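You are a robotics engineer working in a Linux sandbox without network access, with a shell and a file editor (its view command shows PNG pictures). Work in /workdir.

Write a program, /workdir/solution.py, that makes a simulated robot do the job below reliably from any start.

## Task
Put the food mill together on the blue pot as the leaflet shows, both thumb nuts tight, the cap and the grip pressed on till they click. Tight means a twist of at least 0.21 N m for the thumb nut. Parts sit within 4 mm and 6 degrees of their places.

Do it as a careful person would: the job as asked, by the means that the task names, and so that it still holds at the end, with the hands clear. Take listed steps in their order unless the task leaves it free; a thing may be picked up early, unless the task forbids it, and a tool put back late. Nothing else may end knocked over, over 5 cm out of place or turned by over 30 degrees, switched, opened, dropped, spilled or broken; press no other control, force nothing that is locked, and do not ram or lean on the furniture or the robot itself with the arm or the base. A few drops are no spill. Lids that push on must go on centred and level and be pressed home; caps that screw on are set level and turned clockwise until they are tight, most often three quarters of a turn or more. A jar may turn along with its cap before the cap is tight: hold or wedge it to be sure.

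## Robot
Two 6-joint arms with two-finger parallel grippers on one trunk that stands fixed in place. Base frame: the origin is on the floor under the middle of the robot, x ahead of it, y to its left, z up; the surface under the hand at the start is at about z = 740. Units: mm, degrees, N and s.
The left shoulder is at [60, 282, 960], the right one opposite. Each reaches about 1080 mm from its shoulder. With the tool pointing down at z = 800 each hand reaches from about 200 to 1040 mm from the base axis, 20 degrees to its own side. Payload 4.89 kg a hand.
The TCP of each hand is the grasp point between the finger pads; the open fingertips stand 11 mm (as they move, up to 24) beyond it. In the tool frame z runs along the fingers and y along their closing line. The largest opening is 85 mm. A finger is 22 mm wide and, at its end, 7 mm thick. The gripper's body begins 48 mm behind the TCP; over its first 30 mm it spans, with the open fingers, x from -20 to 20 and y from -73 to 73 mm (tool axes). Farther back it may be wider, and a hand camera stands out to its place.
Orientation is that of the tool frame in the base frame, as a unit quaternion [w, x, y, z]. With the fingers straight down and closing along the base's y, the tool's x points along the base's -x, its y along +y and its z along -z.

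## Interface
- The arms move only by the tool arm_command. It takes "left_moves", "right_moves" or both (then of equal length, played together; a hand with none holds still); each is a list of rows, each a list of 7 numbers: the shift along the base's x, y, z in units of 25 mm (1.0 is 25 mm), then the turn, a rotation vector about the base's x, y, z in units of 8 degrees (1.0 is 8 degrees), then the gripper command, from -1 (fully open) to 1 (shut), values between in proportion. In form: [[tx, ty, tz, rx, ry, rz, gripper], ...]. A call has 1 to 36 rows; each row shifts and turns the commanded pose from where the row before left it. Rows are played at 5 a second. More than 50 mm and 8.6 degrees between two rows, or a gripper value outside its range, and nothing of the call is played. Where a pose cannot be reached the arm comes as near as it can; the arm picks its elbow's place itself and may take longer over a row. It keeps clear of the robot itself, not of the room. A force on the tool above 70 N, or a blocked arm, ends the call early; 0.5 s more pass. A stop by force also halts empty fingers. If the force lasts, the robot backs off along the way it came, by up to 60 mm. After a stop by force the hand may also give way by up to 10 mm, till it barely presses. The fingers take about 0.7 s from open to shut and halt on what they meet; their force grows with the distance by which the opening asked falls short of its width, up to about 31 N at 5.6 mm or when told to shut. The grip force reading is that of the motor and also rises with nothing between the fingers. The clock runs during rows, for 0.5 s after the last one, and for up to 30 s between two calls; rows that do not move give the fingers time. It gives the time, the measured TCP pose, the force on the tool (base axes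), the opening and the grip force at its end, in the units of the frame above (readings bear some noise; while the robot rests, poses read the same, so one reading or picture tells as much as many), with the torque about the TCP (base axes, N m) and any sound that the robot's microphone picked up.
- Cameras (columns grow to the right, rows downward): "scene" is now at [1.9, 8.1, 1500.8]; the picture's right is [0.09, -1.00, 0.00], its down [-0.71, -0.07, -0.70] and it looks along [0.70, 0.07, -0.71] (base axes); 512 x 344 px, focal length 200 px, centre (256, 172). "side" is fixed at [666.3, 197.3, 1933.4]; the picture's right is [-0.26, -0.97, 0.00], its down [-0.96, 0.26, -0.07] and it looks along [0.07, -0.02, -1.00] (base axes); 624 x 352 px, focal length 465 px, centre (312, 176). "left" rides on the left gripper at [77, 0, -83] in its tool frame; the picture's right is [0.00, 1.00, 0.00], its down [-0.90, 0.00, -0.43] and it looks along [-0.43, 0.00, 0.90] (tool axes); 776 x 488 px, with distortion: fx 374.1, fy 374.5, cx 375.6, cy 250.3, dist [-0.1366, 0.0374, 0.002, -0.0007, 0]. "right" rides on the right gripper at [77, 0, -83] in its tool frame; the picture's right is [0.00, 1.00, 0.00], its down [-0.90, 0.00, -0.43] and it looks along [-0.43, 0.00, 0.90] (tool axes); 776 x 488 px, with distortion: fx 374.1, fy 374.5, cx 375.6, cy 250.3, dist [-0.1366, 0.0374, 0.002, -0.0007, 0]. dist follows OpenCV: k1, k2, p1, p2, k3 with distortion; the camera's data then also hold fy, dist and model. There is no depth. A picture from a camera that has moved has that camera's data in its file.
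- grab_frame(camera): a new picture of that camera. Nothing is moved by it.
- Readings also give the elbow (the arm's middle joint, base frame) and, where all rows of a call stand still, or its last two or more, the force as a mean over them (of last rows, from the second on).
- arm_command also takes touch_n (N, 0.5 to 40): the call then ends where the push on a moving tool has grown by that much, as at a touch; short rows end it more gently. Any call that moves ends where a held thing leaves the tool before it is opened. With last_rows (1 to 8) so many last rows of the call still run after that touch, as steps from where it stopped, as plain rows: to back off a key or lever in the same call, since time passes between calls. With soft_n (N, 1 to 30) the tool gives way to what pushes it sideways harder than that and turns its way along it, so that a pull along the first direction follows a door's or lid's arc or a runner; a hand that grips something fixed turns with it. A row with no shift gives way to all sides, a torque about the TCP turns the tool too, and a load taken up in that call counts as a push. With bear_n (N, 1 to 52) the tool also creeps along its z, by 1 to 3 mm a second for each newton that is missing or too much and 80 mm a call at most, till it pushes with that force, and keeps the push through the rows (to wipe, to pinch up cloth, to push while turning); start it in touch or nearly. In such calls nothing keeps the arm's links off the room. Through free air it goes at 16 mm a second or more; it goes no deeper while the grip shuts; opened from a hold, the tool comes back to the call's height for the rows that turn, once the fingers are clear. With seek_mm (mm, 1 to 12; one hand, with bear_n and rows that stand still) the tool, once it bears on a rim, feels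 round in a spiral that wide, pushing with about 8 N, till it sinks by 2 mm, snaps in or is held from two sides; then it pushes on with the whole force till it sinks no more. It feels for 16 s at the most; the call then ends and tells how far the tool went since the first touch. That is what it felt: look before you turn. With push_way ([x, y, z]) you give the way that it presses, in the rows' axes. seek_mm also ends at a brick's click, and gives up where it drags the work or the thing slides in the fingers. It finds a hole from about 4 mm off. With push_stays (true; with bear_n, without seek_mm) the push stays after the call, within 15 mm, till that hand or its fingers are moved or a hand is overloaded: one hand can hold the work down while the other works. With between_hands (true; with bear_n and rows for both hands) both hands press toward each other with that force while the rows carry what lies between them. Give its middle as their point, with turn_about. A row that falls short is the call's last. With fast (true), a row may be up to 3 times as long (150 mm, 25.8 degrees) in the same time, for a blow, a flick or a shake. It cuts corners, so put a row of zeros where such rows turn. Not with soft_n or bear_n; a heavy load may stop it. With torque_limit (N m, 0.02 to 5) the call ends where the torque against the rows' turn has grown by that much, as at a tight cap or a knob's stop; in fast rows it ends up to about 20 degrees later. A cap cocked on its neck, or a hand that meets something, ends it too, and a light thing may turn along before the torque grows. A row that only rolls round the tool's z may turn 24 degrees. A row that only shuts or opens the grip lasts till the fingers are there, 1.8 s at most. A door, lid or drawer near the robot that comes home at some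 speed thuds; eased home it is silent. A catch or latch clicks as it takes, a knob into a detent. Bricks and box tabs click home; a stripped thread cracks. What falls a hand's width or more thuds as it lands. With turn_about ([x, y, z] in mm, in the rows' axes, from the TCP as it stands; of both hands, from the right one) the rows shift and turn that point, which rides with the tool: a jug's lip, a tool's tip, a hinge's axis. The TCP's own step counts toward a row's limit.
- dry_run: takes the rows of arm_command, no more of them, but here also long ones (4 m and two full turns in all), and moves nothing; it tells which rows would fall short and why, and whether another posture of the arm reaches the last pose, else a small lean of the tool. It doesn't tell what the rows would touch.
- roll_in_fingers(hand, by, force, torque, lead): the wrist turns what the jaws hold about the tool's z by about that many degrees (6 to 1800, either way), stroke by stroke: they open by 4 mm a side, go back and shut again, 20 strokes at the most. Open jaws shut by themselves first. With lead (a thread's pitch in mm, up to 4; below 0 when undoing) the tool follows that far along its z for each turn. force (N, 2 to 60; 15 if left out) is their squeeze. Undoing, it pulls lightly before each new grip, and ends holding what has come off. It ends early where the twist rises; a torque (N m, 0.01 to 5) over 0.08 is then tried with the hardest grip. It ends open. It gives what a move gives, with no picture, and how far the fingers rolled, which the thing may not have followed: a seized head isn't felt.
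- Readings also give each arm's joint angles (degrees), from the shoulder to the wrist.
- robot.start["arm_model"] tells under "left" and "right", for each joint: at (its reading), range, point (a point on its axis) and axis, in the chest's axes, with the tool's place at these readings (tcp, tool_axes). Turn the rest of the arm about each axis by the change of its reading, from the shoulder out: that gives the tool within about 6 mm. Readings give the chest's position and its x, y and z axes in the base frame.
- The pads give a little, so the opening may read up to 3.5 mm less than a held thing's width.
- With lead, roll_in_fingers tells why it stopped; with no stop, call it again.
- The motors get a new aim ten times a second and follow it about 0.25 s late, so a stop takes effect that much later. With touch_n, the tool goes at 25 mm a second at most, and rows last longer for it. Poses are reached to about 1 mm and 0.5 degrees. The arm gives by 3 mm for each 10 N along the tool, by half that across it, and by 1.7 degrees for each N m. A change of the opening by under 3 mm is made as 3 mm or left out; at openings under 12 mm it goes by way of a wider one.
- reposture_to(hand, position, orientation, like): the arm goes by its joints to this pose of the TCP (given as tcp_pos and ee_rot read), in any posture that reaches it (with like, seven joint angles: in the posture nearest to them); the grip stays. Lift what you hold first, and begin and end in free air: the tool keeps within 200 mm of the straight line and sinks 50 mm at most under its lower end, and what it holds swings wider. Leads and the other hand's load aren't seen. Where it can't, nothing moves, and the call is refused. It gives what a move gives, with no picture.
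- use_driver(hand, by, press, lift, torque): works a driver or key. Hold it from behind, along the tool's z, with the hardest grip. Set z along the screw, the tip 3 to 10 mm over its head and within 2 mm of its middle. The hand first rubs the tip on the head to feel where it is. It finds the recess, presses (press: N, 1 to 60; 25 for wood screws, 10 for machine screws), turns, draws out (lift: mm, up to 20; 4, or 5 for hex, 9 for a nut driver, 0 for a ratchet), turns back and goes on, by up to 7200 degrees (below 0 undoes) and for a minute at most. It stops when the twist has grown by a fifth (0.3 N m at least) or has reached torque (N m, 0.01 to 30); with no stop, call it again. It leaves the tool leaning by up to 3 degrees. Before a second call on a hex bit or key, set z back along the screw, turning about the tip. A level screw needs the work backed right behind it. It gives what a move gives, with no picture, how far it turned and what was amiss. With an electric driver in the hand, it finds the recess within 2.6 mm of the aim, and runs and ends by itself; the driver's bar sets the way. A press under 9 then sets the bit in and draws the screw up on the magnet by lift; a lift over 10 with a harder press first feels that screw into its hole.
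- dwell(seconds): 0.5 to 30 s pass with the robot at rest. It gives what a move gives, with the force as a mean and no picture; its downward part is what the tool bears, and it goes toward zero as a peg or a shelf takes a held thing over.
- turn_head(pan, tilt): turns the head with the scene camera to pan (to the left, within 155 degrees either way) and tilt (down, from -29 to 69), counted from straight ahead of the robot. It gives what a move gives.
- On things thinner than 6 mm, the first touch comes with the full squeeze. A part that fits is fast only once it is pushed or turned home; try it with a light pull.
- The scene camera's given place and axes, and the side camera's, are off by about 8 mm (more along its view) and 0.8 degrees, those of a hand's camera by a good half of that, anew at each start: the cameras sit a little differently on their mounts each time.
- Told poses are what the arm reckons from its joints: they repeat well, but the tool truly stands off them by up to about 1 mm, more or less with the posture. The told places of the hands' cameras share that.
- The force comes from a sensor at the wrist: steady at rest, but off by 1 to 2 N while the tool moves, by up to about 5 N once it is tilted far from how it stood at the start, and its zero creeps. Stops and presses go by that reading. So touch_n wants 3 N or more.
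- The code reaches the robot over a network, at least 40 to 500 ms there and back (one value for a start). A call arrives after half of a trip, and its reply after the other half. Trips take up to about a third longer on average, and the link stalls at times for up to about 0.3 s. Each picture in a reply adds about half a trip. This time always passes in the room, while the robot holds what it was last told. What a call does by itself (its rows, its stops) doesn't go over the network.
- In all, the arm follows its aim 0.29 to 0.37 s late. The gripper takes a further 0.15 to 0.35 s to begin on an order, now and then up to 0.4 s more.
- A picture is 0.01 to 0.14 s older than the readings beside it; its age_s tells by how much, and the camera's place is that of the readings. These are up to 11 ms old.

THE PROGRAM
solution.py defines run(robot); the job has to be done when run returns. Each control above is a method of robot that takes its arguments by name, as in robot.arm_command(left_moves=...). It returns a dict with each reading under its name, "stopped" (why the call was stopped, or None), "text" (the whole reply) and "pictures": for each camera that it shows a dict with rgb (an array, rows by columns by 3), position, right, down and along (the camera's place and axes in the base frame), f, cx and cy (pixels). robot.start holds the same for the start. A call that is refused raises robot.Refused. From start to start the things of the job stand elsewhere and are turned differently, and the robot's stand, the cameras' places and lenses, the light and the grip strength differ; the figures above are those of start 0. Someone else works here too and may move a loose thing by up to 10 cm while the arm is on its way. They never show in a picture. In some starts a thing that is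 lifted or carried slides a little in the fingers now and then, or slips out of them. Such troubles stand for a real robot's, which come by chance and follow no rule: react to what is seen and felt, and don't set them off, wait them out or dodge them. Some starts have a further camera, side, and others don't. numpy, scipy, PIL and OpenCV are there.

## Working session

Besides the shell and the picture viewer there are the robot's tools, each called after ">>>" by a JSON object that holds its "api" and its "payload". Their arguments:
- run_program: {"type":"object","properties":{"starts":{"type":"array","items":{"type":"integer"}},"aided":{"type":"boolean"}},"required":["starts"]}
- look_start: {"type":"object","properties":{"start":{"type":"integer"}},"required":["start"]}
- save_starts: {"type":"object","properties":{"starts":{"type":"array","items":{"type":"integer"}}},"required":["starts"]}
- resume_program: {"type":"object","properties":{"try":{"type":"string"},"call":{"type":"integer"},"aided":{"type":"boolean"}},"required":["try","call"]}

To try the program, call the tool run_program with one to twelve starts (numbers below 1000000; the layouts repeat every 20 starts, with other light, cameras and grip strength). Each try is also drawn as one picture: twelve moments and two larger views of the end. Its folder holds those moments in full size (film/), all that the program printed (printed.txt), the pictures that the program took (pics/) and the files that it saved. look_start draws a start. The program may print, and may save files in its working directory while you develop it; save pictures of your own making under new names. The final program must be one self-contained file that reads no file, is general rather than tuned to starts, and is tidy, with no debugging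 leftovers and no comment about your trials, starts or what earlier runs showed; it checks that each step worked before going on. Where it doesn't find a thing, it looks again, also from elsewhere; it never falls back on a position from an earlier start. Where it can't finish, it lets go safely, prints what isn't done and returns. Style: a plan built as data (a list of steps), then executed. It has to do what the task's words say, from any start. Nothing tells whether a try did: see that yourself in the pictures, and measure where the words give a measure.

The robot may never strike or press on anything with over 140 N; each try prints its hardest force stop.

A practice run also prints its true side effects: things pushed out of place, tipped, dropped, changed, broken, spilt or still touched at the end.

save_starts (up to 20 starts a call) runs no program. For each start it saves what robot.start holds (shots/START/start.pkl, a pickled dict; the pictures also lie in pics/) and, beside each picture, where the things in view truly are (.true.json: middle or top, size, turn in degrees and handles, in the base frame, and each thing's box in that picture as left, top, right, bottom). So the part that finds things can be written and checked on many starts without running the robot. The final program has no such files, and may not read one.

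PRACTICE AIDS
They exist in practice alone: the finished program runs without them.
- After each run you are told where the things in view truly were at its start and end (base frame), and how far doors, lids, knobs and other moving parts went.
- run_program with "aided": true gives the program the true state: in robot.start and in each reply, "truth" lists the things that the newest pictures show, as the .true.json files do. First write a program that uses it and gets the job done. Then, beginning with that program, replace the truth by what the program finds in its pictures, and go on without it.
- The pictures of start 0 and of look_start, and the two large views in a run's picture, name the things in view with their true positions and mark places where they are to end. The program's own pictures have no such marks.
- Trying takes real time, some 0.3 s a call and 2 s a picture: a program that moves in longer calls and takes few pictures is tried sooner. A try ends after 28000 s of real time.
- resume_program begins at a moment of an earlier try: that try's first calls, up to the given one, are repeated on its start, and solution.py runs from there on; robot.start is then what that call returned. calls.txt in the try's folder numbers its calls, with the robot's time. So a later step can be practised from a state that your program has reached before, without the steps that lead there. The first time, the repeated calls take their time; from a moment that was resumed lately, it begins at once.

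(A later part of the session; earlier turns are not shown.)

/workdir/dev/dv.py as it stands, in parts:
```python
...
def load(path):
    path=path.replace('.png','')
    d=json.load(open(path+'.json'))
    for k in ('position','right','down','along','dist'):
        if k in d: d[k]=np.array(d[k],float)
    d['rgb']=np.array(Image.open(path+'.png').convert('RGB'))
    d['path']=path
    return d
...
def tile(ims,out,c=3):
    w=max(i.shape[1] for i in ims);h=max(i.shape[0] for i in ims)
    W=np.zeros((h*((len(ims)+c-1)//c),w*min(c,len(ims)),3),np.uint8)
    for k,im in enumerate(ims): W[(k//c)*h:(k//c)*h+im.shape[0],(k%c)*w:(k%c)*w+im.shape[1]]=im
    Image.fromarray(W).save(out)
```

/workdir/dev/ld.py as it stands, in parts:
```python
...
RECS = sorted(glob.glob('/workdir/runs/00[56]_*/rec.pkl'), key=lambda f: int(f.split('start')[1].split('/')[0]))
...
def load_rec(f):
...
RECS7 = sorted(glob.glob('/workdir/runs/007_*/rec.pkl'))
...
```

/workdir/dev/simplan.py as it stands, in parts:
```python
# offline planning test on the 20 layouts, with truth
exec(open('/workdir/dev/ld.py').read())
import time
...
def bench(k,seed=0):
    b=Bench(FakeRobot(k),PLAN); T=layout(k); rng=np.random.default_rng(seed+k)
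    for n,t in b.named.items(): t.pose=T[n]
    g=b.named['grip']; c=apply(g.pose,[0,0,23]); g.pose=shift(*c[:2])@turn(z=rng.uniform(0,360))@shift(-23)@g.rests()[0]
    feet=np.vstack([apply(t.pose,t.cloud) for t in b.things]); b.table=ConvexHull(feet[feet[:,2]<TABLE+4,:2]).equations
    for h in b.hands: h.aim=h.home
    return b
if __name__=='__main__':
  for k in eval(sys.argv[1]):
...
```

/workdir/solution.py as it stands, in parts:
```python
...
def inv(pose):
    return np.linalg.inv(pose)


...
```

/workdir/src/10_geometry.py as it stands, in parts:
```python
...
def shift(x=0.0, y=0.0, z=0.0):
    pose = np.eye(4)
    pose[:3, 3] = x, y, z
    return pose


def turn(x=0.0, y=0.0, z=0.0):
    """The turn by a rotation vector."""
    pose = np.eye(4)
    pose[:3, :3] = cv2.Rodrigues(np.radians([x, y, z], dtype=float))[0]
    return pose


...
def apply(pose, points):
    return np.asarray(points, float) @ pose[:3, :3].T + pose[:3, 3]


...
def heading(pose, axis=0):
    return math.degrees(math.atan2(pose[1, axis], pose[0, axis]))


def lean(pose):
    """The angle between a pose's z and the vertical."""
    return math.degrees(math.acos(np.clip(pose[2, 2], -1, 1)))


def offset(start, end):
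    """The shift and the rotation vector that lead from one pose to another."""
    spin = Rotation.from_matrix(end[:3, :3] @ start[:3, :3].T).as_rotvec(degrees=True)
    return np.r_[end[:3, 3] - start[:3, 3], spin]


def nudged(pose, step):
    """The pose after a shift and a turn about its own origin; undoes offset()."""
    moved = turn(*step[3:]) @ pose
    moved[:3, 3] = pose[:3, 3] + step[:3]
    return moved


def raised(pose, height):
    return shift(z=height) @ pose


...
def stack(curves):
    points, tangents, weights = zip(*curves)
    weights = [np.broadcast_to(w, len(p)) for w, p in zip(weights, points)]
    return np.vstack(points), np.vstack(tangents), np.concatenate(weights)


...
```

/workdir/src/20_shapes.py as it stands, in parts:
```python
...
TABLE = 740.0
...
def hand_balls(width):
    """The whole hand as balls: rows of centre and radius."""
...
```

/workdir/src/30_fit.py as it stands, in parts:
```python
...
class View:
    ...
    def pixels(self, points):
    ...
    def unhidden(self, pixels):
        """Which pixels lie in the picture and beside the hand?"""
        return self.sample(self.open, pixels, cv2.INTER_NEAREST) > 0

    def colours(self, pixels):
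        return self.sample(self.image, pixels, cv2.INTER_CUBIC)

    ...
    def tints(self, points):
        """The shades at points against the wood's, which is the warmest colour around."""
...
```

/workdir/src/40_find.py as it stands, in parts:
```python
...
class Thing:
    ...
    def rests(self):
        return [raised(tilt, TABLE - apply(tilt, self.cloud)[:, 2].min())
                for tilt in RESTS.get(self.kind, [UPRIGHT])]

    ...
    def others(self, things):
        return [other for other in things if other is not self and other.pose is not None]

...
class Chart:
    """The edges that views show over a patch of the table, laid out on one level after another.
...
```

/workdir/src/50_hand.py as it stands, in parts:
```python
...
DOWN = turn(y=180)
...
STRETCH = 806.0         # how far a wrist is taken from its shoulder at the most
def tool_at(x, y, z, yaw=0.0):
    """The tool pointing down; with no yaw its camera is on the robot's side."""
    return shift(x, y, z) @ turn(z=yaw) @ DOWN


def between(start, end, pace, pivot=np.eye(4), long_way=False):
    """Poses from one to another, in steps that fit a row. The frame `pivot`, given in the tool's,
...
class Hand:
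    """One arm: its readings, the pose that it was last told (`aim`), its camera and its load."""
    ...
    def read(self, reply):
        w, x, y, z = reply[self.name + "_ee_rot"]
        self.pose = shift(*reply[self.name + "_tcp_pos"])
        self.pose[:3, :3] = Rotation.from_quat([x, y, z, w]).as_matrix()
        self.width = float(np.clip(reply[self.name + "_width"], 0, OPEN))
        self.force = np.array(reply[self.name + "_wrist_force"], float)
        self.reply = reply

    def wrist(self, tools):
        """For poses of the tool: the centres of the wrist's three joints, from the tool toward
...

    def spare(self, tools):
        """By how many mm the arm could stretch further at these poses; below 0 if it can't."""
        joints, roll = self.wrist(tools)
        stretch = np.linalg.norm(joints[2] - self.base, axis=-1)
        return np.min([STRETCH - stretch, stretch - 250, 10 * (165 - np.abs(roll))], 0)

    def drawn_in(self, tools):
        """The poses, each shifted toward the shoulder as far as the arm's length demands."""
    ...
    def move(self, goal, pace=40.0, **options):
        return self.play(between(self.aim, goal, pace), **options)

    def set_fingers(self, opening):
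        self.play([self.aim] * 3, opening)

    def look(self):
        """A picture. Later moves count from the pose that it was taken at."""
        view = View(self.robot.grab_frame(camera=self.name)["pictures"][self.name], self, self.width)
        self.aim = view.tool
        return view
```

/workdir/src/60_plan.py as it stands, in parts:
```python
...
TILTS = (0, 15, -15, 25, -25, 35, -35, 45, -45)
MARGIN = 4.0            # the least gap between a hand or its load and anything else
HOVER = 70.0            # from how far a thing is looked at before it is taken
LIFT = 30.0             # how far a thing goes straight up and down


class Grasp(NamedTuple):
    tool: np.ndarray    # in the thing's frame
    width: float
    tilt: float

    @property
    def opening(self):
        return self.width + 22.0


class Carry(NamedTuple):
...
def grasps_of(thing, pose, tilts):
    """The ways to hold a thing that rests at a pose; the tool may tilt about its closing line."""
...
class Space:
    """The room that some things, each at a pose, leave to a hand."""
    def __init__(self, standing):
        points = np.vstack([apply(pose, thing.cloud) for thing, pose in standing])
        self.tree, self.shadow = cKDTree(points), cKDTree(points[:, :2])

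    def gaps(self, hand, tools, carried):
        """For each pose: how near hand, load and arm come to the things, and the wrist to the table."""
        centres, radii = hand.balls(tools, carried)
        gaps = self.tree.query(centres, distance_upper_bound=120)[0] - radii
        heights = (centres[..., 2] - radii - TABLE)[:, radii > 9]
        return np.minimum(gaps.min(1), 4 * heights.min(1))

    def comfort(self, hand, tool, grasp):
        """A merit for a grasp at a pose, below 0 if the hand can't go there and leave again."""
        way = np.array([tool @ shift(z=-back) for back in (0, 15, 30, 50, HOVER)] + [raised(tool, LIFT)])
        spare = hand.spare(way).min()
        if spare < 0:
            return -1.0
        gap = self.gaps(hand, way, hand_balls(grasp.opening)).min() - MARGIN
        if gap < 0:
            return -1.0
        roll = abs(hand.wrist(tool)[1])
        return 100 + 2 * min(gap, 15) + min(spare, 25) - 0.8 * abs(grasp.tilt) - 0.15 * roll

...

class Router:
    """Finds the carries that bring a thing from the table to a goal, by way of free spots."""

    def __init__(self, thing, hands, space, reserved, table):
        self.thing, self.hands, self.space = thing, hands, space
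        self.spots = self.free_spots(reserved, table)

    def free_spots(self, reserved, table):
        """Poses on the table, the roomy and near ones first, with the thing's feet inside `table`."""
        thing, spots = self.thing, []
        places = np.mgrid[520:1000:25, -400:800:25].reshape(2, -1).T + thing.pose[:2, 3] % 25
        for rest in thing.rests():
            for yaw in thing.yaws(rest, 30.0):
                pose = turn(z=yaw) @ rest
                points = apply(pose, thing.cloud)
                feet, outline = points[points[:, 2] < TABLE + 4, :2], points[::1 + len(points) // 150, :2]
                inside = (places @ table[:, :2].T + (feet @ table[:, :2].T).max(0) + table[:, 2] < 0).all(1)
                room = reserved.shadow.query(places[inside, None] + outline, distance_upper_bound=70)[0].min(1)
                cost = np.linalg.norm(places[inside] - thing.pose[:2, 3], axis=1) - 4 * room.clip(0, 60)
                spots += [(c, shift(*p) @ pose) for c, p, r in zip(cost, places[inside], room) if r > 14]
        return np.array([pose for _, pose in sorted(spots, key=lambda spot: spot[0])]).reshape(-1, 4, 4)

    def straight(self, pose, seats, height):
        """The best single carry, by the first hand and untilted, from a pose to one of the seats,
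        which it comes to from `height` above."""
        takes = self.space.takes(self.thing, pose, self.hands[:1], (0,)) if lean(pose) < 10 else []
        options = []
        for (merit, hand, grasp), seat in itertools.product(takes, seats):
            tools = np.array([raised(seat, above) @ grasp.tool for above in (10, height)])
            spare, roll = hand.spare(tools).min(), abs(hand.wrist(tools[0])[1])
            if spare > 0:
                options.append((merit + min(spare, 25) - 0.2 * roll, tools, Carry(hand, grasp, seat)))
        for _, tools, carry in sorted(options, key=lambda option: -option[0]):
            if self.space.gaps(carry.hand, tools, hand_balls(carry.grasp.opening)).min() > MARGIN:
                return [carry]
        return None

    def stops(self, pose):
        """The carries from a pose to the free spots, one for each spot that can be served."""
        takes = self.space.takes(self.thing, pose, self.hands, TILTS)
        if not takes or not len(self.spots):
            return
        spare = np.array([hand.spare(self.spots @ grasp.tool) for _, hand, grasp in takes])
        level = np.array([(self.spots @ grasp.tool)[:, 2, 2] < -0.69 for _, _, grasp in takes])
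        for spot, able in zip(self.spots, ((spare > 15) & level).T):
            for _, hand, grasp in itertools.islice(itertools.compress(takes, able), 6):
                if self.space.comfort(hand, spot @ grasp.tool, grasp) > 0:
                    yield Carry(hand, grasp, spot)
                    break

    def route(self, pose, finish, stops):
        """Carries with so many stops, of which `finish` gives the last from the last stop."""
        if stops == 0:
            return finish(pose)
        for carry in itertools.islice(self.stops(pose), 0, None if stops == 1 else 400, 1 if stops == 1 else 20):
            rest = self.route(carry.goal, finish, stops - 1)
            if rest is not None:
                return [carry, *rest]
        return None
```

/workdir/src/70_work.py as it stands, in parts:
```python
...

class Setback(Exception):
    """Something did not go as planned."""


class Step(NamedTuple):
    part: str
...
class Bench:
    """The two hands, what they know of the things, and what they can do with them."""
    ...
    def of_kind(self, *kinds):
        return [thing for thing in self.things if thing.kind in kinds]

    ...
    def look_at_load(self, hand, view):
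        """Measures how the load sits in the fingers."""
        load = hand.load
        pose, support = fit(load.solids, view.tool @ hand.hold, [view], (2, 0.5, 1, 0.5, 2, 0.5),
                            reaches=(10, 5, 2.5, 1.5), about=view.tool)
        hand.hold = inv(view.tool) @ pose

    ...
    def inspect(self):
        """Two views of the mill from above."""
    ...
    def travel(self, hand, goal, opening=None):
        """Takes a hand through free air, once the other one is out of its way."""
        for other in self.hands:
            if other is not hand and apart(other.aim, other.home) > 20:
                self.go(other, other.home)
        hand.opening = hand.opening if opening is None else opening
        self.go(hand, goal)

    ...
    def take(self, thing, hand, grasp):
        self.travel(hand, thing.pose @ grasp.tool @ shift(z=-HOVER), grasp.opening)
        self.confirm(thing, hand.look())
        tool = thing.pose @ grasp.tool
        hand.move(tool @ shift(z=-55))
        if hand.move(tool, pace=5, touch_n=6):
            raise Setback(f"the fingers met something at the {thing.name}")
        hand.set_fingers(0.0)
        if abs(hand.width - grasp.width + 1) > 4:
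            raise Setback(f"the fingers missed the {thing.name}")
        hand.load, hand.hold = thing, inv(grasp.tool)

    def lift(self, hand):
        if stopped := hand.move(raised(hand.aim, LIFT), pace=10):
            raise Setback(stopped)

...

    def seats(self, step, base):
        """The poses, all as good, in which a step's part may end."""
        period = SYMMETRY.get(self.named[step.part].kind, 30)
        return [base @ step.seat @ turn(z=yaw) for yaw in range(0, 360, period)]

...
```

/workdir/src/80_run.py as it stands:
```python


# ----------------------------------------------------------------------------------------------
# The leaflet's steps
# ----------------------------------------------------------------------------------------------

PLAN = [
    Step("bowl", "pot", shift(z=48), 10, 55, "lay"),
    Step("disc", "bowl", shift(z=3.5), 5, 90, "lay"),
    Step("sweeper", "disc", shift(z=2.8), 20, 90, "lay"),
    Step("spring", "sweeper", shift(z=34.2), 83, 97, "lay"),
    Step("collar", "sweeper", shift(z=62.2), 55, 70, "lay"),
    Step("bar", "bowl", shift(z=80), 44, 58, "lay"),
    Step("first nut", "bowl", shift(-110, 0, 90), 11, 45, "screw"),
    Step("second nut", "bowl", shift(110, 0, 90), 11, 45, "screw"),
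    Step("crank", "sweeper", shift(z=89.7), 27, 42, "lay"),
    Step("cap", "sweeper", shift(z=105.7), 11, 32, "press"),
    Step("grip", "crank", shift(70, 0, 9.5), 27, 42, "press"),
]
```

```bash
cd /workdir; export OMP_NUM_THREADS=1 OPENBLAS_NUM_THREADS=1
python3 - <<'E'
s=open('src/60_plan.py').read()
s=s.replace('''HOVER = 70.0            # from how far a thing is looked at before it is taken
LIFT = 30.0             # how far a thing goes straight up and down
''','''HOVER = shift(z=-70)    # where the tool looks from, and comes from, when it takes or leaves a thing
''')
s=s.replace('''        self.tree, self.shadow = cKDTree(points), cKDTree(points[:, :2])
''','''        self.tree = cKDTree(points)
        bare = np.ones((500, 600), bool)
        bare[self.cells(points)] = False
        self.bare = 4.0 * ndimage.distance_transform_edt(bare)

    @staticmethod
    def cells(points):
        return tuple(np.moveaxis(np.clip((points[..., :2] + [0, 1000]) / 4, 0, [499, 599]).astype(int), -1, 0))

    def room(self, points):
        """How far, seen from above, the nearest of the points is from the things."""
        return self.bare[self.cells(points)].min(-1)
''')
s=s.replace('''        way = np.array([tool @ shift(z=-back) for back in (0, 15, 30, 50, HOVER)] + [raised(tool, LIFT)])
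''','''        way = np.array([tool, *between(tool, tool @ HOVER, 18.0)])
''')
a=s.index('class Router:')
s=s[:a]+'''class Router:
    """Finds the carries that bring a thing from the table to one of its seats, by way of free
    spots. `now` is the space around it, `later` the same with the mill where it is going to be."""

    def __init__(self, thing, hands, now, later, table, seats, height):
        self.thing, self.hands, self.now, self.later = thing, hands, now, later
        self.seats, self.height = np.array(seats), height
        self.spots = self.free_spots(table)
        tools = shift(z=120) @ self.spots @ DOWN
        self.last_spots = self.spots[(self.spots[:, 2, 2] > 0.99) & (hands[0].stretch(tools) < STRETCH + 60)]

    def free_spots(self, table):
        """Poses with the thing's feet inside the sides `table`, the roomy and near ones first."""
        thing, spots = self.thing, []
        places = np.mgrid[500:1000:25, -400:800:25].reshape(2, -1).T + thing.pose[:2, 3] % 25
        for rest, yaw in itertools.product(thing.rests(), range(0, 360, 30)):
            pose = turn(z=yaw) @ rest
            points = apply(pose, thing.cloud)
            feet, outline = points[points[:, 2] < TABLE + 4, :2], points[::1 + len(points) // 300, :2]
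            inside = places[(places @ table[:, :2].T + (feet @ table[:, :2].T).max(0) + table[:, 2] < 0).all(1)]
            room = self.later.room(inside[:, None] + outline)
            cost = np.linalg.norm(inside - thing.pose[:2, 3], axis=1) - 4 * room.clip(0, 60)
            spots += [(c, shift(*place) @ pose) for c, place, r in zip(cost, inside, room) if r > 15]
        return np.array([pose for _, pose in sorted(spots, key=lambda spot: spot[0])]).reshape(-1, 4, 4)

    def straight(self, pose):
        """The best single carry, by the first hand and untilted, from a pose to a seat."""
        takes = self.later.takes(self.thing, pose, self.hands[:1], (0,)) if lean(pose) < 10 else []
        options = []
        for merit, hand, grasp in takes:
            tools = np.stack([shift(z=above) @ self.seats @ grasp.tool for above in (10, self.height)], 1)
            spare, roll = hand.spare(tools).min(1), np.abs(hand.wrist(tools[:, 0])[1])
            options += [(merit + min(spare[k], 25) - 0.2 * roll[k], tools[k], Carry(hand, grasp, self.seats[k]))
                        for k in np.flatnonzero(spare > 0)]
        for _, tools, carry in sorted(options, key=lambda option: -option[0]):
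            if self.later.gaps(carry.hand, tools, hand_balls(carry.grasp.opening)).min() > MARGIN:
                return [carry]
        return None

    def stops(self, pose, spots):
        """Carries from a pose, one to each of the spots that can be served."""
        takes = self.now.takes(self.thing, pose, self.hands, TILTS)
        able = [(hand.spare(spots @ grasp.tool) > 15) & ((spots @ grasp.tool)[:, 2, 2] < -0.69)
                for _, hand, grasp in takes]
        for spot, row in zip(spots, np.transpose(able)):
            for _, hand, grasp in itertools.islice(itertools.compress(takes, row), 6):
                if self.now.comfort(hand, spot @ grasp.tool, grasp) > 0:
                    yield Carry(hand, grasp, spot)
                    break

    def route(self, pose, stops):
        """The carries from a pose to a seat with so many stops, or None."""
        if stops == 0:
            return self.straight(pose)
        spots = self.last_spots if stops == 1 else self.spots[::1 + len(self.spots) // 150]
        for carry in self.stops(pose, spots):
            if rest := self.route(carry.goal, stops - 1):
                return [carry, *rest]
        return None

    def shortest(self, least_stops=0):
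        for stops in range(least_stops, 3):
            if route := self.route(self.thing.pose, stops):
                return route
        raise Setback(f"no way to bring the {self.thing.name} to its place")
'''
s=s.replace('''class Grasp(NamedTuple):''','''class Setback(Exception):
    """Something did not go as planned."""


class Grasp(NamedTuple):''')
open('src/60_plan.py','w').write(s)

s=open('src/50_hand.py').read()
s=s.replace('''    def spare(self, tools):
        """By how many mm the arm could stretch further at these poses; below 0 if it can't."""
        joints, roll = self.wrist(tools)
        stretch = np.linalg.norm(joints[2] - self.base, axis=-1)
        return np.min([STRETCH - stretch, stretch - 250, 10 * (165 - np.abs(roll))], 0)
''','''    def stretch(self, tools):
        return np.linalg.norm(self.wrist(tools)[0][2] - self.base, axis=-1)

    def spare(self, tools):
        """By how many mm the arm could stretch further at these poses; below 0 if it can't."""
        stretch, roll = self.stretch(tools), self.wrist(tools)[1]
        return np.min([STRETCH - stretch, stretch - 250, 10 * (165 - np.abs(roll))], 0)
''')
open('src/50_hand.py','w').write(s)

s=open('src/70_work.py').read()
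s=s.replace('''class Setback(Exception):
    """Something did not go as planned."""


''','')
s=s.replace("thing.pose @ grasp.tool @ shift(z=-HOVER), grasp.opening)","thing.pose @ grasp.tool @ HOVER, grasp.opening)")
a=s.index('    def lift(self'); b=s.index('    def seats(self')
s=s[:a]+'''    def back_off(self, hand):
        if stopped := hand.move(hand.drawn_in(hand.aim @ HOVER), pace=15):
            raise Setback(stopped)

    def let_go(self, hand):
        hand.load.pose, hand.load = hand.aim @ hand.hold, None
        hand.set_fingers(round(hand.width) + 18.0)
        self.back_off(hand)

    def set_down(self, hand, goal):
        thing = hand.load
        self.travel(hand, goal @ inv(hand.hold) @ HOVER)
        self.look_at_load(hand, hand.look())
        tool = goal @ inv(hand.hold)
        hand.move(raised(tool, 6), pace=15)
        hand.move(raised(tool, -4), pace=1.5, touch_n=4)
        self.let_go(hand)
        thing.pose = goal

    def ferry(self, thing, carry):
        self.take(thing, carry.hand, carry.grasp)
        self.back_off(carry.hand)
        self.set_down(carry.hand, carry.goal)

    # Getting ready

    def planned(self, pot):
        """Where the parts of the mill will be for a pose of the pot."""
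        poses = {"pot": pot}
        for step in self.plan:
            built = self.named[step.part] in self.mill
            poses[step.part] = self.named[step.part].pose if built else poses[step.onto] @ step.seat
        return poses

    def router(self, step, pot):
        thing, poses = self.named[step.part], self.planned(pot)
        standing = [(other, other.pose) for other in thing.others(self.things)]
        coming = [(other, poses[other.name]) for other in self.of_kind("pot", "bowl") if other is not thing]
        seats = [poses[step.part] @ turn(z=yaw) for yaw in range(0, 360, SYMMETRY.get(thing.kind, 30))]
        return Router(thing, self.hands, Space(standing), Space(standing + coming), self.table, seats, step.clear)

    def site(self):
        """The least change of the pot's pose after which the left hand reaches every seat."""
        pot, bowl = self.named["pot"], self.named["bowl"]
        fixed = Space([(thing, thing.pose) for thing in self.of_kind("leaflet", "bowl", "sweeper")])
        changes = itertools.product(range(-150, 151, 10), range(-150, 151, 10), range(-20, 21, 10))
        for x, y, yaw in sorted(changes, key=lambda c: math.hypot(c[0], c[1], 1.2 * c[2])):
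            poses = self.planned(nudged(pot.pose, np.array([x, y, 0, 0, 0, yaw])))
            tools = [tool_at(*poses[step.part][:3, 3]) @ shift(z=-step.clear - 30) for step in self.plan[2:]]
            if self.left.spare(tools).min() > (0 if (x, y, yaw) == (0, 0, 0) else 6):
                mill = np.vstack([apply(poses[thing.name], thing.cloud) for thing in (pot, bowl)])
                if fixed.tree.query(mill)[0].min() > 10:
                    return poses["pot"]
        raise Setback("no place for the pot within reach")

    def make_room(self):
        """Takes parts aside that the mill would cover or shut in, and draws the pot within reach."""
        pot, bowl = self.named["pot"], self.named["bowl"]
        pot.pose = pot.pose @ turn(z=180 * (pot.pose[0, 1] < 0))     # its y points away from the robot
        site = self.site()
        mill = Space([(pot, pose) for pose in between(site, pot.pose, 15.0)]
                     + [(pot, site), (bowl, self.planned(site)["bowl"])])
        for step in self.plan[1:]:
            thing = self.named[step.part]
            for _ in range(2):
                room = mill.room(apply(thing.pose, thing.cloud))
                if room < 15 or room < 60 and not self.router(step, site).straight(thing.pose):
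                    self.ferry(thing, self.router(step, site).shortest(least_stops=1)[0])
        if np.abs(offset(pot.pose, site)).max() > 1:
            self.drag(pot, site)

    def drag(self, pot, site):
        """Slides the pot, which is too heavy to be carried by its rim."""
        space, hand = self.space(pot), self.left
        rated = [(min(merit, space.comfort(hand, site @ grasp.tool, grasp)), grasp)
                 for merit, _, grasp in space.takes(pot, pot.pose, [hand], (0,))]
        merit, grasp = max(rated, key=lambda pair: pair[0], default=(-1, None))
        if merit < 0:
            raise Setback("no hold on the pot")
        self.take(pot, hand, grasp)
        stopped = hand.play(between(hand.aim, site @ grasp.tool, 5.0, hand.hold))
        self.let_go(hand)
        if stopped:
            raise Setback(stopped)

    def bring(self, step):
        """Fetches a step's part, over stops on the table if need be, to above its seat. Returns
        that seat in the frame of what the part goes onto."""
        thing = self.named[step.part]
        for _ in range(4):
            carry, *rest = self.router(step, self.named["pot"].pose).shortest()
            if not rest:
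                self.take(thing, carry.hand, carry.grasp)
                self.back_off(carry.hand)
                self.travel(carry.hand, raised(carry.goal, step.clear) @ carry.grasp.tool)
                return inv(self.named[step.onto].pose) @ carry.goal
            self.ferry(thing, carry)
        raise Setback(f"the {thing.name} does not come within reach")
'''
open('src/70_work.py','w').write(s)
s=open('src/80_run.py').read()
s=s.replace('11, 45, "screw"','11, 30, "screw"')
open('src/80_run.py','w').write(s)

s=open('dev/simplan.py').read()
a=s.index("if __name__")
s=s[:a]+'''def fake(b,out):
    """Replaces the robot by bookkeeping."""
    def play(self,poses,opening=None,**o):
        self.opening=self.opening if opening is None else opening
        path=[self.aim,*poses]
        for p,q in zip(path,path[1:]):
            d=offset(p,q); assert np.linalg.norm(d[:3])<50 and np.linalg.norm(d[3:])<8.6,d
        if self.spare(np.array(poses)).min()<-7: out.append('REACH%.0f'%self.spare(np.array(poses)).min())
        self.aim=poses[-1]; self.width=self.opening or self.w
    Hand.play=play; Hand.look=lambda s:None
    Bench.confirm=lambda *a:None; Bench.look_at_load=lambda *a:None
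    def take(self,thing,hand,grasp):
        hand.w=grasp.width; out.append(thing.name[:3]+':'+hand.name[0].upper()+(str(grasp.tilt) if grasp.tilt else '')); TAKE(self,thing,hand,grasp)
    Bench.take=take
TAKE=Bench.take
if __name__=='__main__':
  for k in eval(sys.argv[1]):
    b=bench(k,int(sys.argv[2]) if len(sys.argv)>2 else 0); out=[f'{k}:']; fake(b,out); t0=time.time(); p0=b.named['pot'].pose
    try: b.make_room()
    except Setback as e: out.append('FAIL '+str(e))
    d=offset(p0,b.named['pot'].pose); out.append('[%.0f %.0f %.0f]'%(d[0],d[1],d[5]))
    for s in PLAN:
        t=b.named[s.part]; t1=time.time()
        try:
            seat=b.bring(s); b.left.move(b.named[s.onto].pose@seat@inv(b.left.hold)); b.let_go(b.left)
        except Setback as e:
            out.append('FAIL '+str(e)); t.pose=b.planned(b.named['pot'].pose)[s.part]
            for h in b.hands: h.load=None; h.aim=h.home
        b.mill.append(t)
        try: b.inspect()
        except Setback as e: out.append('INSP '+str(e))
        if time.time()-t1>8: out.append('(%ds)'%(time.time()-t1))
    print(' '.join(out),'%ds'%(time.time()-t0),flush=True)
'''
open('dev/simplan.py','w').write(s)
E
timeout 550 python3 dev/simplan.py 'range(10)' > /tmp/o1 2>&1 & timeout 550 python3 dev/simplan.py 'range(10,20)' > /tmp/o2 2>&1; wait; cat /tmp/o1 /tmp/o2
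```

```text
0: fir:L [0 0 0] bow:L dis:L swe:R swe:L spr:L col:L bar:L fir:L sec:L cra:L cap:L gri:L45 gri:L 10s
1: [0 0 0] bow:L dis:R dis:L swe:R swe:L spr:L col:L bar:L fir:L sec:L cra:L cap:L gri:R-45 gri:L 10s
2: col:R [0 0 0] bow:L dis:R-15 dis:L swe:R swe:L spr:L col:L bar:L fir:L sec:L cra:L cap:L gri:L-45 gri:L 10s
3: sec:L cra:L [0 0 0] bow:L dis:R dis:L swe:R swe:L spr:L col:L bar:L fir:L sec:L cra:L cap:L gri:L45 gri:L 10s
4: dis:R-15 spr:L fir:L pot:L [0 0 -10] bow:L dis:L swe:R swe:L spr:L col:L bar:L fir:L sec:L cra:L cap:L gri:R gri:R45 gri:L 12s
5: dis:L-15 [0 0 0] bow:L dis:L swe:R-15 swe:L spr:L col:L bar:L fir:L sec:L cra:L cap:L gri:L45 gri:L 11s
10: spr:L [0 0 0] bow:L dis:L swe:R swe:L spr:L col:L bar:L fir:L sec:L cra:L cap:L gri:R45 gri:L 9s
11: spr:L col:L [0 0 0] bow:L dis:L-15 dis:L swe:R-35 swe:L spr:L col:L bar:L fir:L sec:L cra:L cap:L gri:L gri:R-45 gri:L 12s
12: dis:R-15 fir:L [0 0 0] bow:L dis:L swe:R swe:L spr:L col:L bar:L fir:L sec:L cra:L cap:L gri:L-45 gri:L 9s
13: [0 0 0] bow:L dis:L swe:R swe:L spr:L col:L bar:L fir:L sec:L cra:L cap:L gri:L45 gri:L 7s
14: [0 0 0] bow:L dis:L swe:R swe:L spr:L col:L bar:L fir:L sec:L cra:L cap:L25 cap:L gri:R45 gri:L 9s
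```

```bash
cd /workdir; export OMP_NUM_THREADS=1 OPENBLAS_NUM_THREADS=1
cat > /tmp/a.py <<'E'
import faulthandler,sys
faulthandler.dump_traceback_later(25,exit=True)
exec(open('/workdir/dev/simplan.py').read().replace("out.append(thing.name[:3]","print(thing.name,hand.name,grasp.tilt,flush=True);out.append(thing.name[:3]"))
E
python3 /tmp/a.py '[6]' 2>&1 | tail -12 & python3 /tmp/a.py '[15]' 2>&1 | tail -14; wait
```

```text
Thread 0x00007fc462540780 (most recent call first):
  File "<string>", line 844 in balls
  File "<string>", line 966 in gaps
  File "<string>", line 977 in comfort
  File "<string>", line 987 in takes
  File "<string>", line 1039 in straight
  File "<string>", line 1065 in route
  File "<string>", line 1068 in route
  File "<string>", line 1074 in shortest
  File "<string>", line 1302 in bring
  File "<string>", line 50 in <module>
  File "/tmp/a.py", line 3 in <module>
first nut left 0
second nut left 0
crank left 0
cap left 0
Timeout (0:00:25)!
Thread 0x00007f82620c4780 (most recent call first):
  File "<string>", line 967 in gaps
  File "<string>", line 977 in comfort
  File "<string>", line 1058 in stops
  File "<string>", line 1067 in route
  File "<string>", line 1074 in shortest
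  File "<string>", line 1302 in bring
  File "<string>", line 50 in <module>
  File "/tmp/a.py", line 3 in <module>
```

```bash
cd /workdir; export OMP_NUM_THREADS=1 OPENBLAS_NUM_THREADS=1
cat > /tmp/a.py <<'E'
__name__='x'
exec(open('/workdir/dev/simplan.py').read())
b=bench(6); out=[]; fake(b,out); p0=b.named['pot'].pose; b.make_room(); print(out,offset(p0,b.named['pot'].pose))
for t in b.things: print(t.name,t.pose[:2,3],round(heading(t.pose)))
r=b.router(PLAN[0],b.named['pot'].pose); print(len(r.spots),len(r.last_spots))
for m,h,g in r.later.takes(r.thing,r.thing.pose,b.hands[:1],(0,)):
    T=np.array([raised(r.seats[0],a)@g.tool for a in(10,55)]); print(round(m),g.tool[:2,3],h.spare(T),r.later.gaps(h,T,hand_balls(g.opening)))
b=bench(15); g=b.named['grip']; print(g.pose[:3,3],heading(g.pose,2))
for t in b.things: print(t.name,t.pose[:2,3],round(heading(t.pose)))
E
timeout 100 python3 /tmp/a.py
```

```text
['spr:L', 'fir:R', 'pot:L'] [-20.   0.   0.  -0.   0. -10.]
leaflet [1064. -120.] -90
pot [847. 147.] -88
bowl [944.7  467.25] -174
disc [ 904. -154.] 61
sweeper [ 923. -344.] 35
spring [718.  75.] 0
collar [704.  -3.] -94
bar [ 774. -157.] -88
first nut [648. 234.] 0
second nut [630.  68.] 98
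crank [ 647.43 -108.52] -9
cap [622. 348.] -47
grip [ 759.34 -318.54] -166
117 117
153 [ 45.62 -85.8 ] [175.73 165.48] [28.67 70.99]
151 [45.62 85.8 ] [-120.13 -129.86] [28.67 70.99]
150 [ 68.71 -68.71] [78.35 78.35] [28.59 70.95]
148 [68.71 68.71] [-107.18 -116.92] [28.59 70.95]
147 [ 85.8  -45.62] [-110.15 -110.15] [28.6  70.96]
145 [85.8  45.62] [-81.19 -90.97] [28.6  70.96]
138 [85.8  45.62] [-81.19 -90.97] [28.6  70.96]
136 [ 85.8  -45.62] [71.91 61.83] [28.6  70.96]
135 [68.71 68.71] [-107.18 -116.92] [28.59 70.95]
133 [ 68.71 -68.71] [126.04 115.89] [28.59 70.95]
132 [45.62 85.8 ] [-120.13 -129.86] [28.67 70.99]
[ 672.1  -141.47  751.94] -110.61238753254516
leaflet [ 976. -168.] -102
pot [807. 100.] -87
bowl [804.36 397.06] -177
disc [ 800. -163.] -100
sweeper [ 851. -366.] -10
spring [697. -95.] -124
collar [ 599. -207.] 87
bar [ 696. -376.] 105
first nut [618.  49.] -163
second nut [672. -22.] 105
crank [610. -46.] -90
cap [533. 118.] -144
grip [ 672.1  -141.47] -111
```

```bash
cd /workdir; export OMP_NUM_THREADS=1 OPENBLAS_NUM_THREADS=1
python3 - <<'E'
s=open('src/60_plan.py').read()
a=s.index('        self.seats, self.height = np.array'); b=s.index('    def free_spots')
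s=s[:a]+'''        self.endings = list(self.ways_to_seat(np.array(seats), height))
        self.spots = self.free_spots(table)
        able = np.zeros(len(self.spots), bool)
        for _, carry in self.endings:
            able |= carry.hand.spare(self.spots @ carry.grasp.tool @ HOVER) > 10
        self.last_spots = self.spots[able & (self.spots[:, 2, 2] > 0.99)]

    def ways_to_seat(self, seats, height):
        """For each untilted grasp of the first hand: the best seat that it serves, with a merit."""
        hand = self.hands[0]
        for grasp in grasps_of(self.thing, shift(z=TABLE), (0,)):
            tools = np.stack([shift(z=above) @ seats @ grasp.tool for above in (10, height)], 1)
            spare = hand.spare(tools).min(1)
            merit = np.minimum(spare, 25) - 0.2 * np.abs(hand.wrist(tools[:, 0])[1])
            for k in sorted(np.flatnonzero(spare > 0), key=lambda k: -merit[k]):
                if self.later.gaps(hand, tools[k], hand_balls(grasp.opening)).min() > MARGIN:
                    yield merit[k], Carry(hand, grasp, seats[k])
                    break

'''+s[b:]
a=s.index('    def straight(self'); b=s.index('    def stops(self')
s=s[:a]+'''    def straight(self, pose):
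        """The best single carry from a pose to a seat, or None."""
        rated = [(comfort + merit, carry) for merit, carry in self.endings if lean(pose) < 10
                 if (comfort := self.later.comfort(carry.hand, pose @ carry.grasp.tool, carry.grasp)) > 0]
        return [max(rated, key=lambda option: option[0])[1]] if rated else None

'''+s[b:]
s=s.replace('''        for carry in self.stops(pose, spots):
''','''        for carry in itertools.islice(self.stops(pose, spots), 60):
''')
open('src/60_plan.py','w').write(s)
E
timeout 400 python3 dev/simplan.py 'range(6,15)' > /tmp/o1 2>&1 & timeout 400 python3 dev/simplan.py 'range(15,20)' > /tmp/o2 2>&1; wait; cat /tmp/o1 /tmp/o2
```

```text
6: spr:L fir:R pot:L [-20 0 -10] bow:L dis:L-35 dis:L swe:R-45 swe:L spr:L col:L bar:R bar:L fir:L sec:L cra:L cap:L FAIL no way to bring the grip to its place (39s) 51s
7: spr:L fir:R gri:R-45 [0 0 0] bow:L dis:L swe:R swe:L spr:L col:L bar:L fir:L sec:L cra:L cap:L gri:L 14s
8: dis:R-35 dis:L-35 spr:R col:L gri:L-45 pot:L [-30 20 -10] bow:L dis:L swe:R-45 swe:L spr:L col:L bar:L fir:L sec:L cra:L cap:R cap:L gri:L 18s
9: col:L fir:L cap:L [0 0 0] bow:L dis:L swe:R swe:L spr:L col:L bar:L fir:L sec:L cra:L cap:L gri:R-35 gri:L-45 gri:L 18s
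10: spr:L [0 0 0] bow:L dis:L swe:R swe:L spr:L col:L bar:L fir:L sec:L cra:L cap:L gri:R45 gri:L 12s
11: spr:L col:L [0 0 0] bow:L dis:L-15 dis:L swe:R-15 swe:L spr:L col:L bar:L fir:L sec:L cra:L cap:L gri:L gri:R-45 gri:L 14s
12: dis:R-35 fir:L [0 0 0] bow:L dis:L swe:R swe:L spr:L col:L bar:L fir:L sec:L cra:L cap:L gri:L-45 gri:L 10s
13: [0 0 0] bow:L dis:L swe:R swe:L spr:L col:L bar:L fir:L sec:L cra:L cap:L gri:L45 gri:L 9s
14: [0 0 0] bow:L dis:L swe:R swe:L spr:L col:L bar:L fir:L sec:L cra:L cap:L35 cap:L gri:R45 gri:L 10s
15: fir:L [0 0 0] bow:L dis:L-15 dis:L swe:R swe:L spr:L col:L bar:R bar:L fir:L sec:L cra:L cap:L FAIL no way to bring the grip to its place (58s) 68s
16: [0 0 0] bow:L dis:R dis:L swe:R swe:L spr:L col:L bar:L fir:L sec:L cra:R cra:L cap:L gri:R45 gri:L 10s
17: dis:L25 fir:R cap:L gri:R45 pot:L [-20 10 -10] bow:L dis:L swe:R-45 swe:L spr:L col:L bar:R bar:L fir:L sec:L cra:L cap:L gri:L 13s
18: FAIL no way to bring the disc to its place [0 0 0] bow:L dis:L-35 dis:L FAIL no way to bring the sweeper to its place (39s) FAIL no way to bring the spring to its place (34s) FAIL no way to bring the collar to its place (24s) FAIL no way to bring the bar to its place fir:L FAIL no way to bring the second nut to its place (26s) FAIL no way to bring the crank to its place FAIL no way to bring the cap to its place (22s) gri:L-45 gri:L 207s
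19: fir:L gri:R-45 [0 0 0] bow:L dis:L swe:R swe:L spr:L col:L bar:L fir:L sec:L cra:L cap:L gri:L 11s
```

```bash
cd /workdir; export OMP_NUM_THREADS=1 OPENBLAS_NUM_THREADS=1
cat > dev/plot.py <<'E'
def plot(b,extra=(),s=0.7):
    im=np.full((int(800*s),int(1350*s),3),255,np.uint8)
    px=lambda p:(np.c_[850-p[:,1],1250-p[:,0]]*s).astype(int)
    g=np.mgrid[450:1250:5,-500:850:5].reshape(2,-1).T.astype(float)
    ins=(g@b.table[:,:2].T+b.table[:,2]<0).all(1)
    for q in px(g[ins]): cv2.circle(im,tuple(q),3,(255,240,210),-1)
    for h,c in((b.left,(0,160,0)),(b.right,(200,0,0))): cv2.circle(im,tuple(px(h.base[None])[0]),int(890*s),c,1)
    for t,P,c in [(t,t.pose,(0,0,0)) for t in b.things]+[(t,P,(0,0,255)) for t,P in extra]:
        for q in px(apply(P,t.cloud)): cv2.circle(im,tuple(q),1,c if t.kind!='leaflet' else (170,170,170),-1)
        cv2.putText(im,t.name[:3],tuple(px(P[None,:3,3])[0]+8),0,.45,(255,0,255),1)
    return im
E
cat > /tmp/a.py <<'E'
__name__='x'
exec(open('/workdir/dev/simplan.py').read()); exec(open('/workdir/dev/plot.py').read())
ims=[]
for k in (18,8,6,15):
    b=bench(k); site=b.site(); print(offset(b.named['pot'].pose,site))
    ims.append(plot(b,[(b.named['pot'],site)],.55))
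dv.tile(ims,'/tmp/a.png',2)
E
timeout 100 python3 /tmp/a.py
```

```text
[-20.  20.   0.   0.   0. -20.]
[-30.  20.   0.   0.   0. -10.]
[-20.   0.   0.   0.   0. -10.]
[0. 0. 0. 0. 0. 0.]
```

View /tmp/a.png

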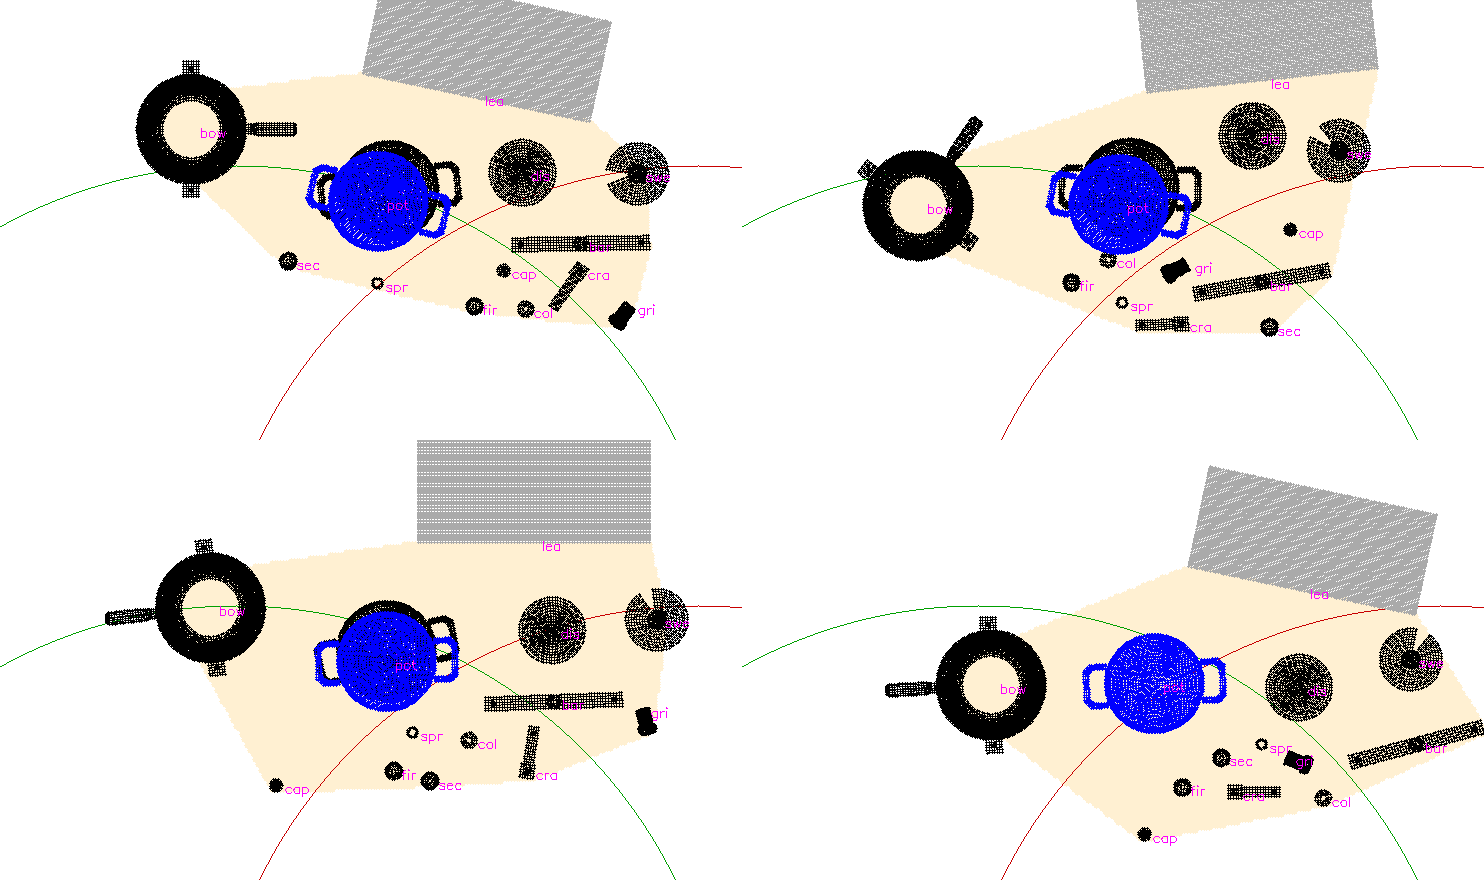

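```bash
cd /workdir; export OMP_NUM_THREADS=1 OPENBLAS_NUM_THREADS=1
cat > /tmp/a.py <<'E'
exec(open('/workdir/dev/ld.py').read())
ims=[]
for f in RECS7+RECS:
    hands,views,truth=load_rec(f); V=views[:8 if f in RECS7 else 6]
    M,P=pickle.load(open(f.replace('rec.pkl','det.pkl'),'rb'))
    for h in hands: hands[h].mount=M[h]
    ch=Chart(V,(440,-560),(1400,1000),8.)
    seen=np.array([v.unhidden(v.pixels(ch.grid)) for v in V])
    wood=np.array([(np.abs(v.tints(ch.grid))<[.07,.13,.45]).all(-1) for v in V])&seen
    col=sum(v.colours(v.pixels(ch.grid))*s[...,None] for v,s in zip(V,seen))/(seen.sum(0)[...,None]+1e-6)
    im=col.clip(0,255).astype(np.uint8); m=wood.sum(0)>0.4*seen.sum(0); im[wood.any(0)]=(0,0,255); im[m]=(0,255,0)
    ims.append(cv2.resize(im[::-1,::-1],None,fx=1.4,fy=1.4,interpolation=cv2.INTER_NEAREST))
dv.tile(ims,'/tmp/a.png',5)
E
timeout 300 python3 /tmp/a.py
```

```text
(no output)
```

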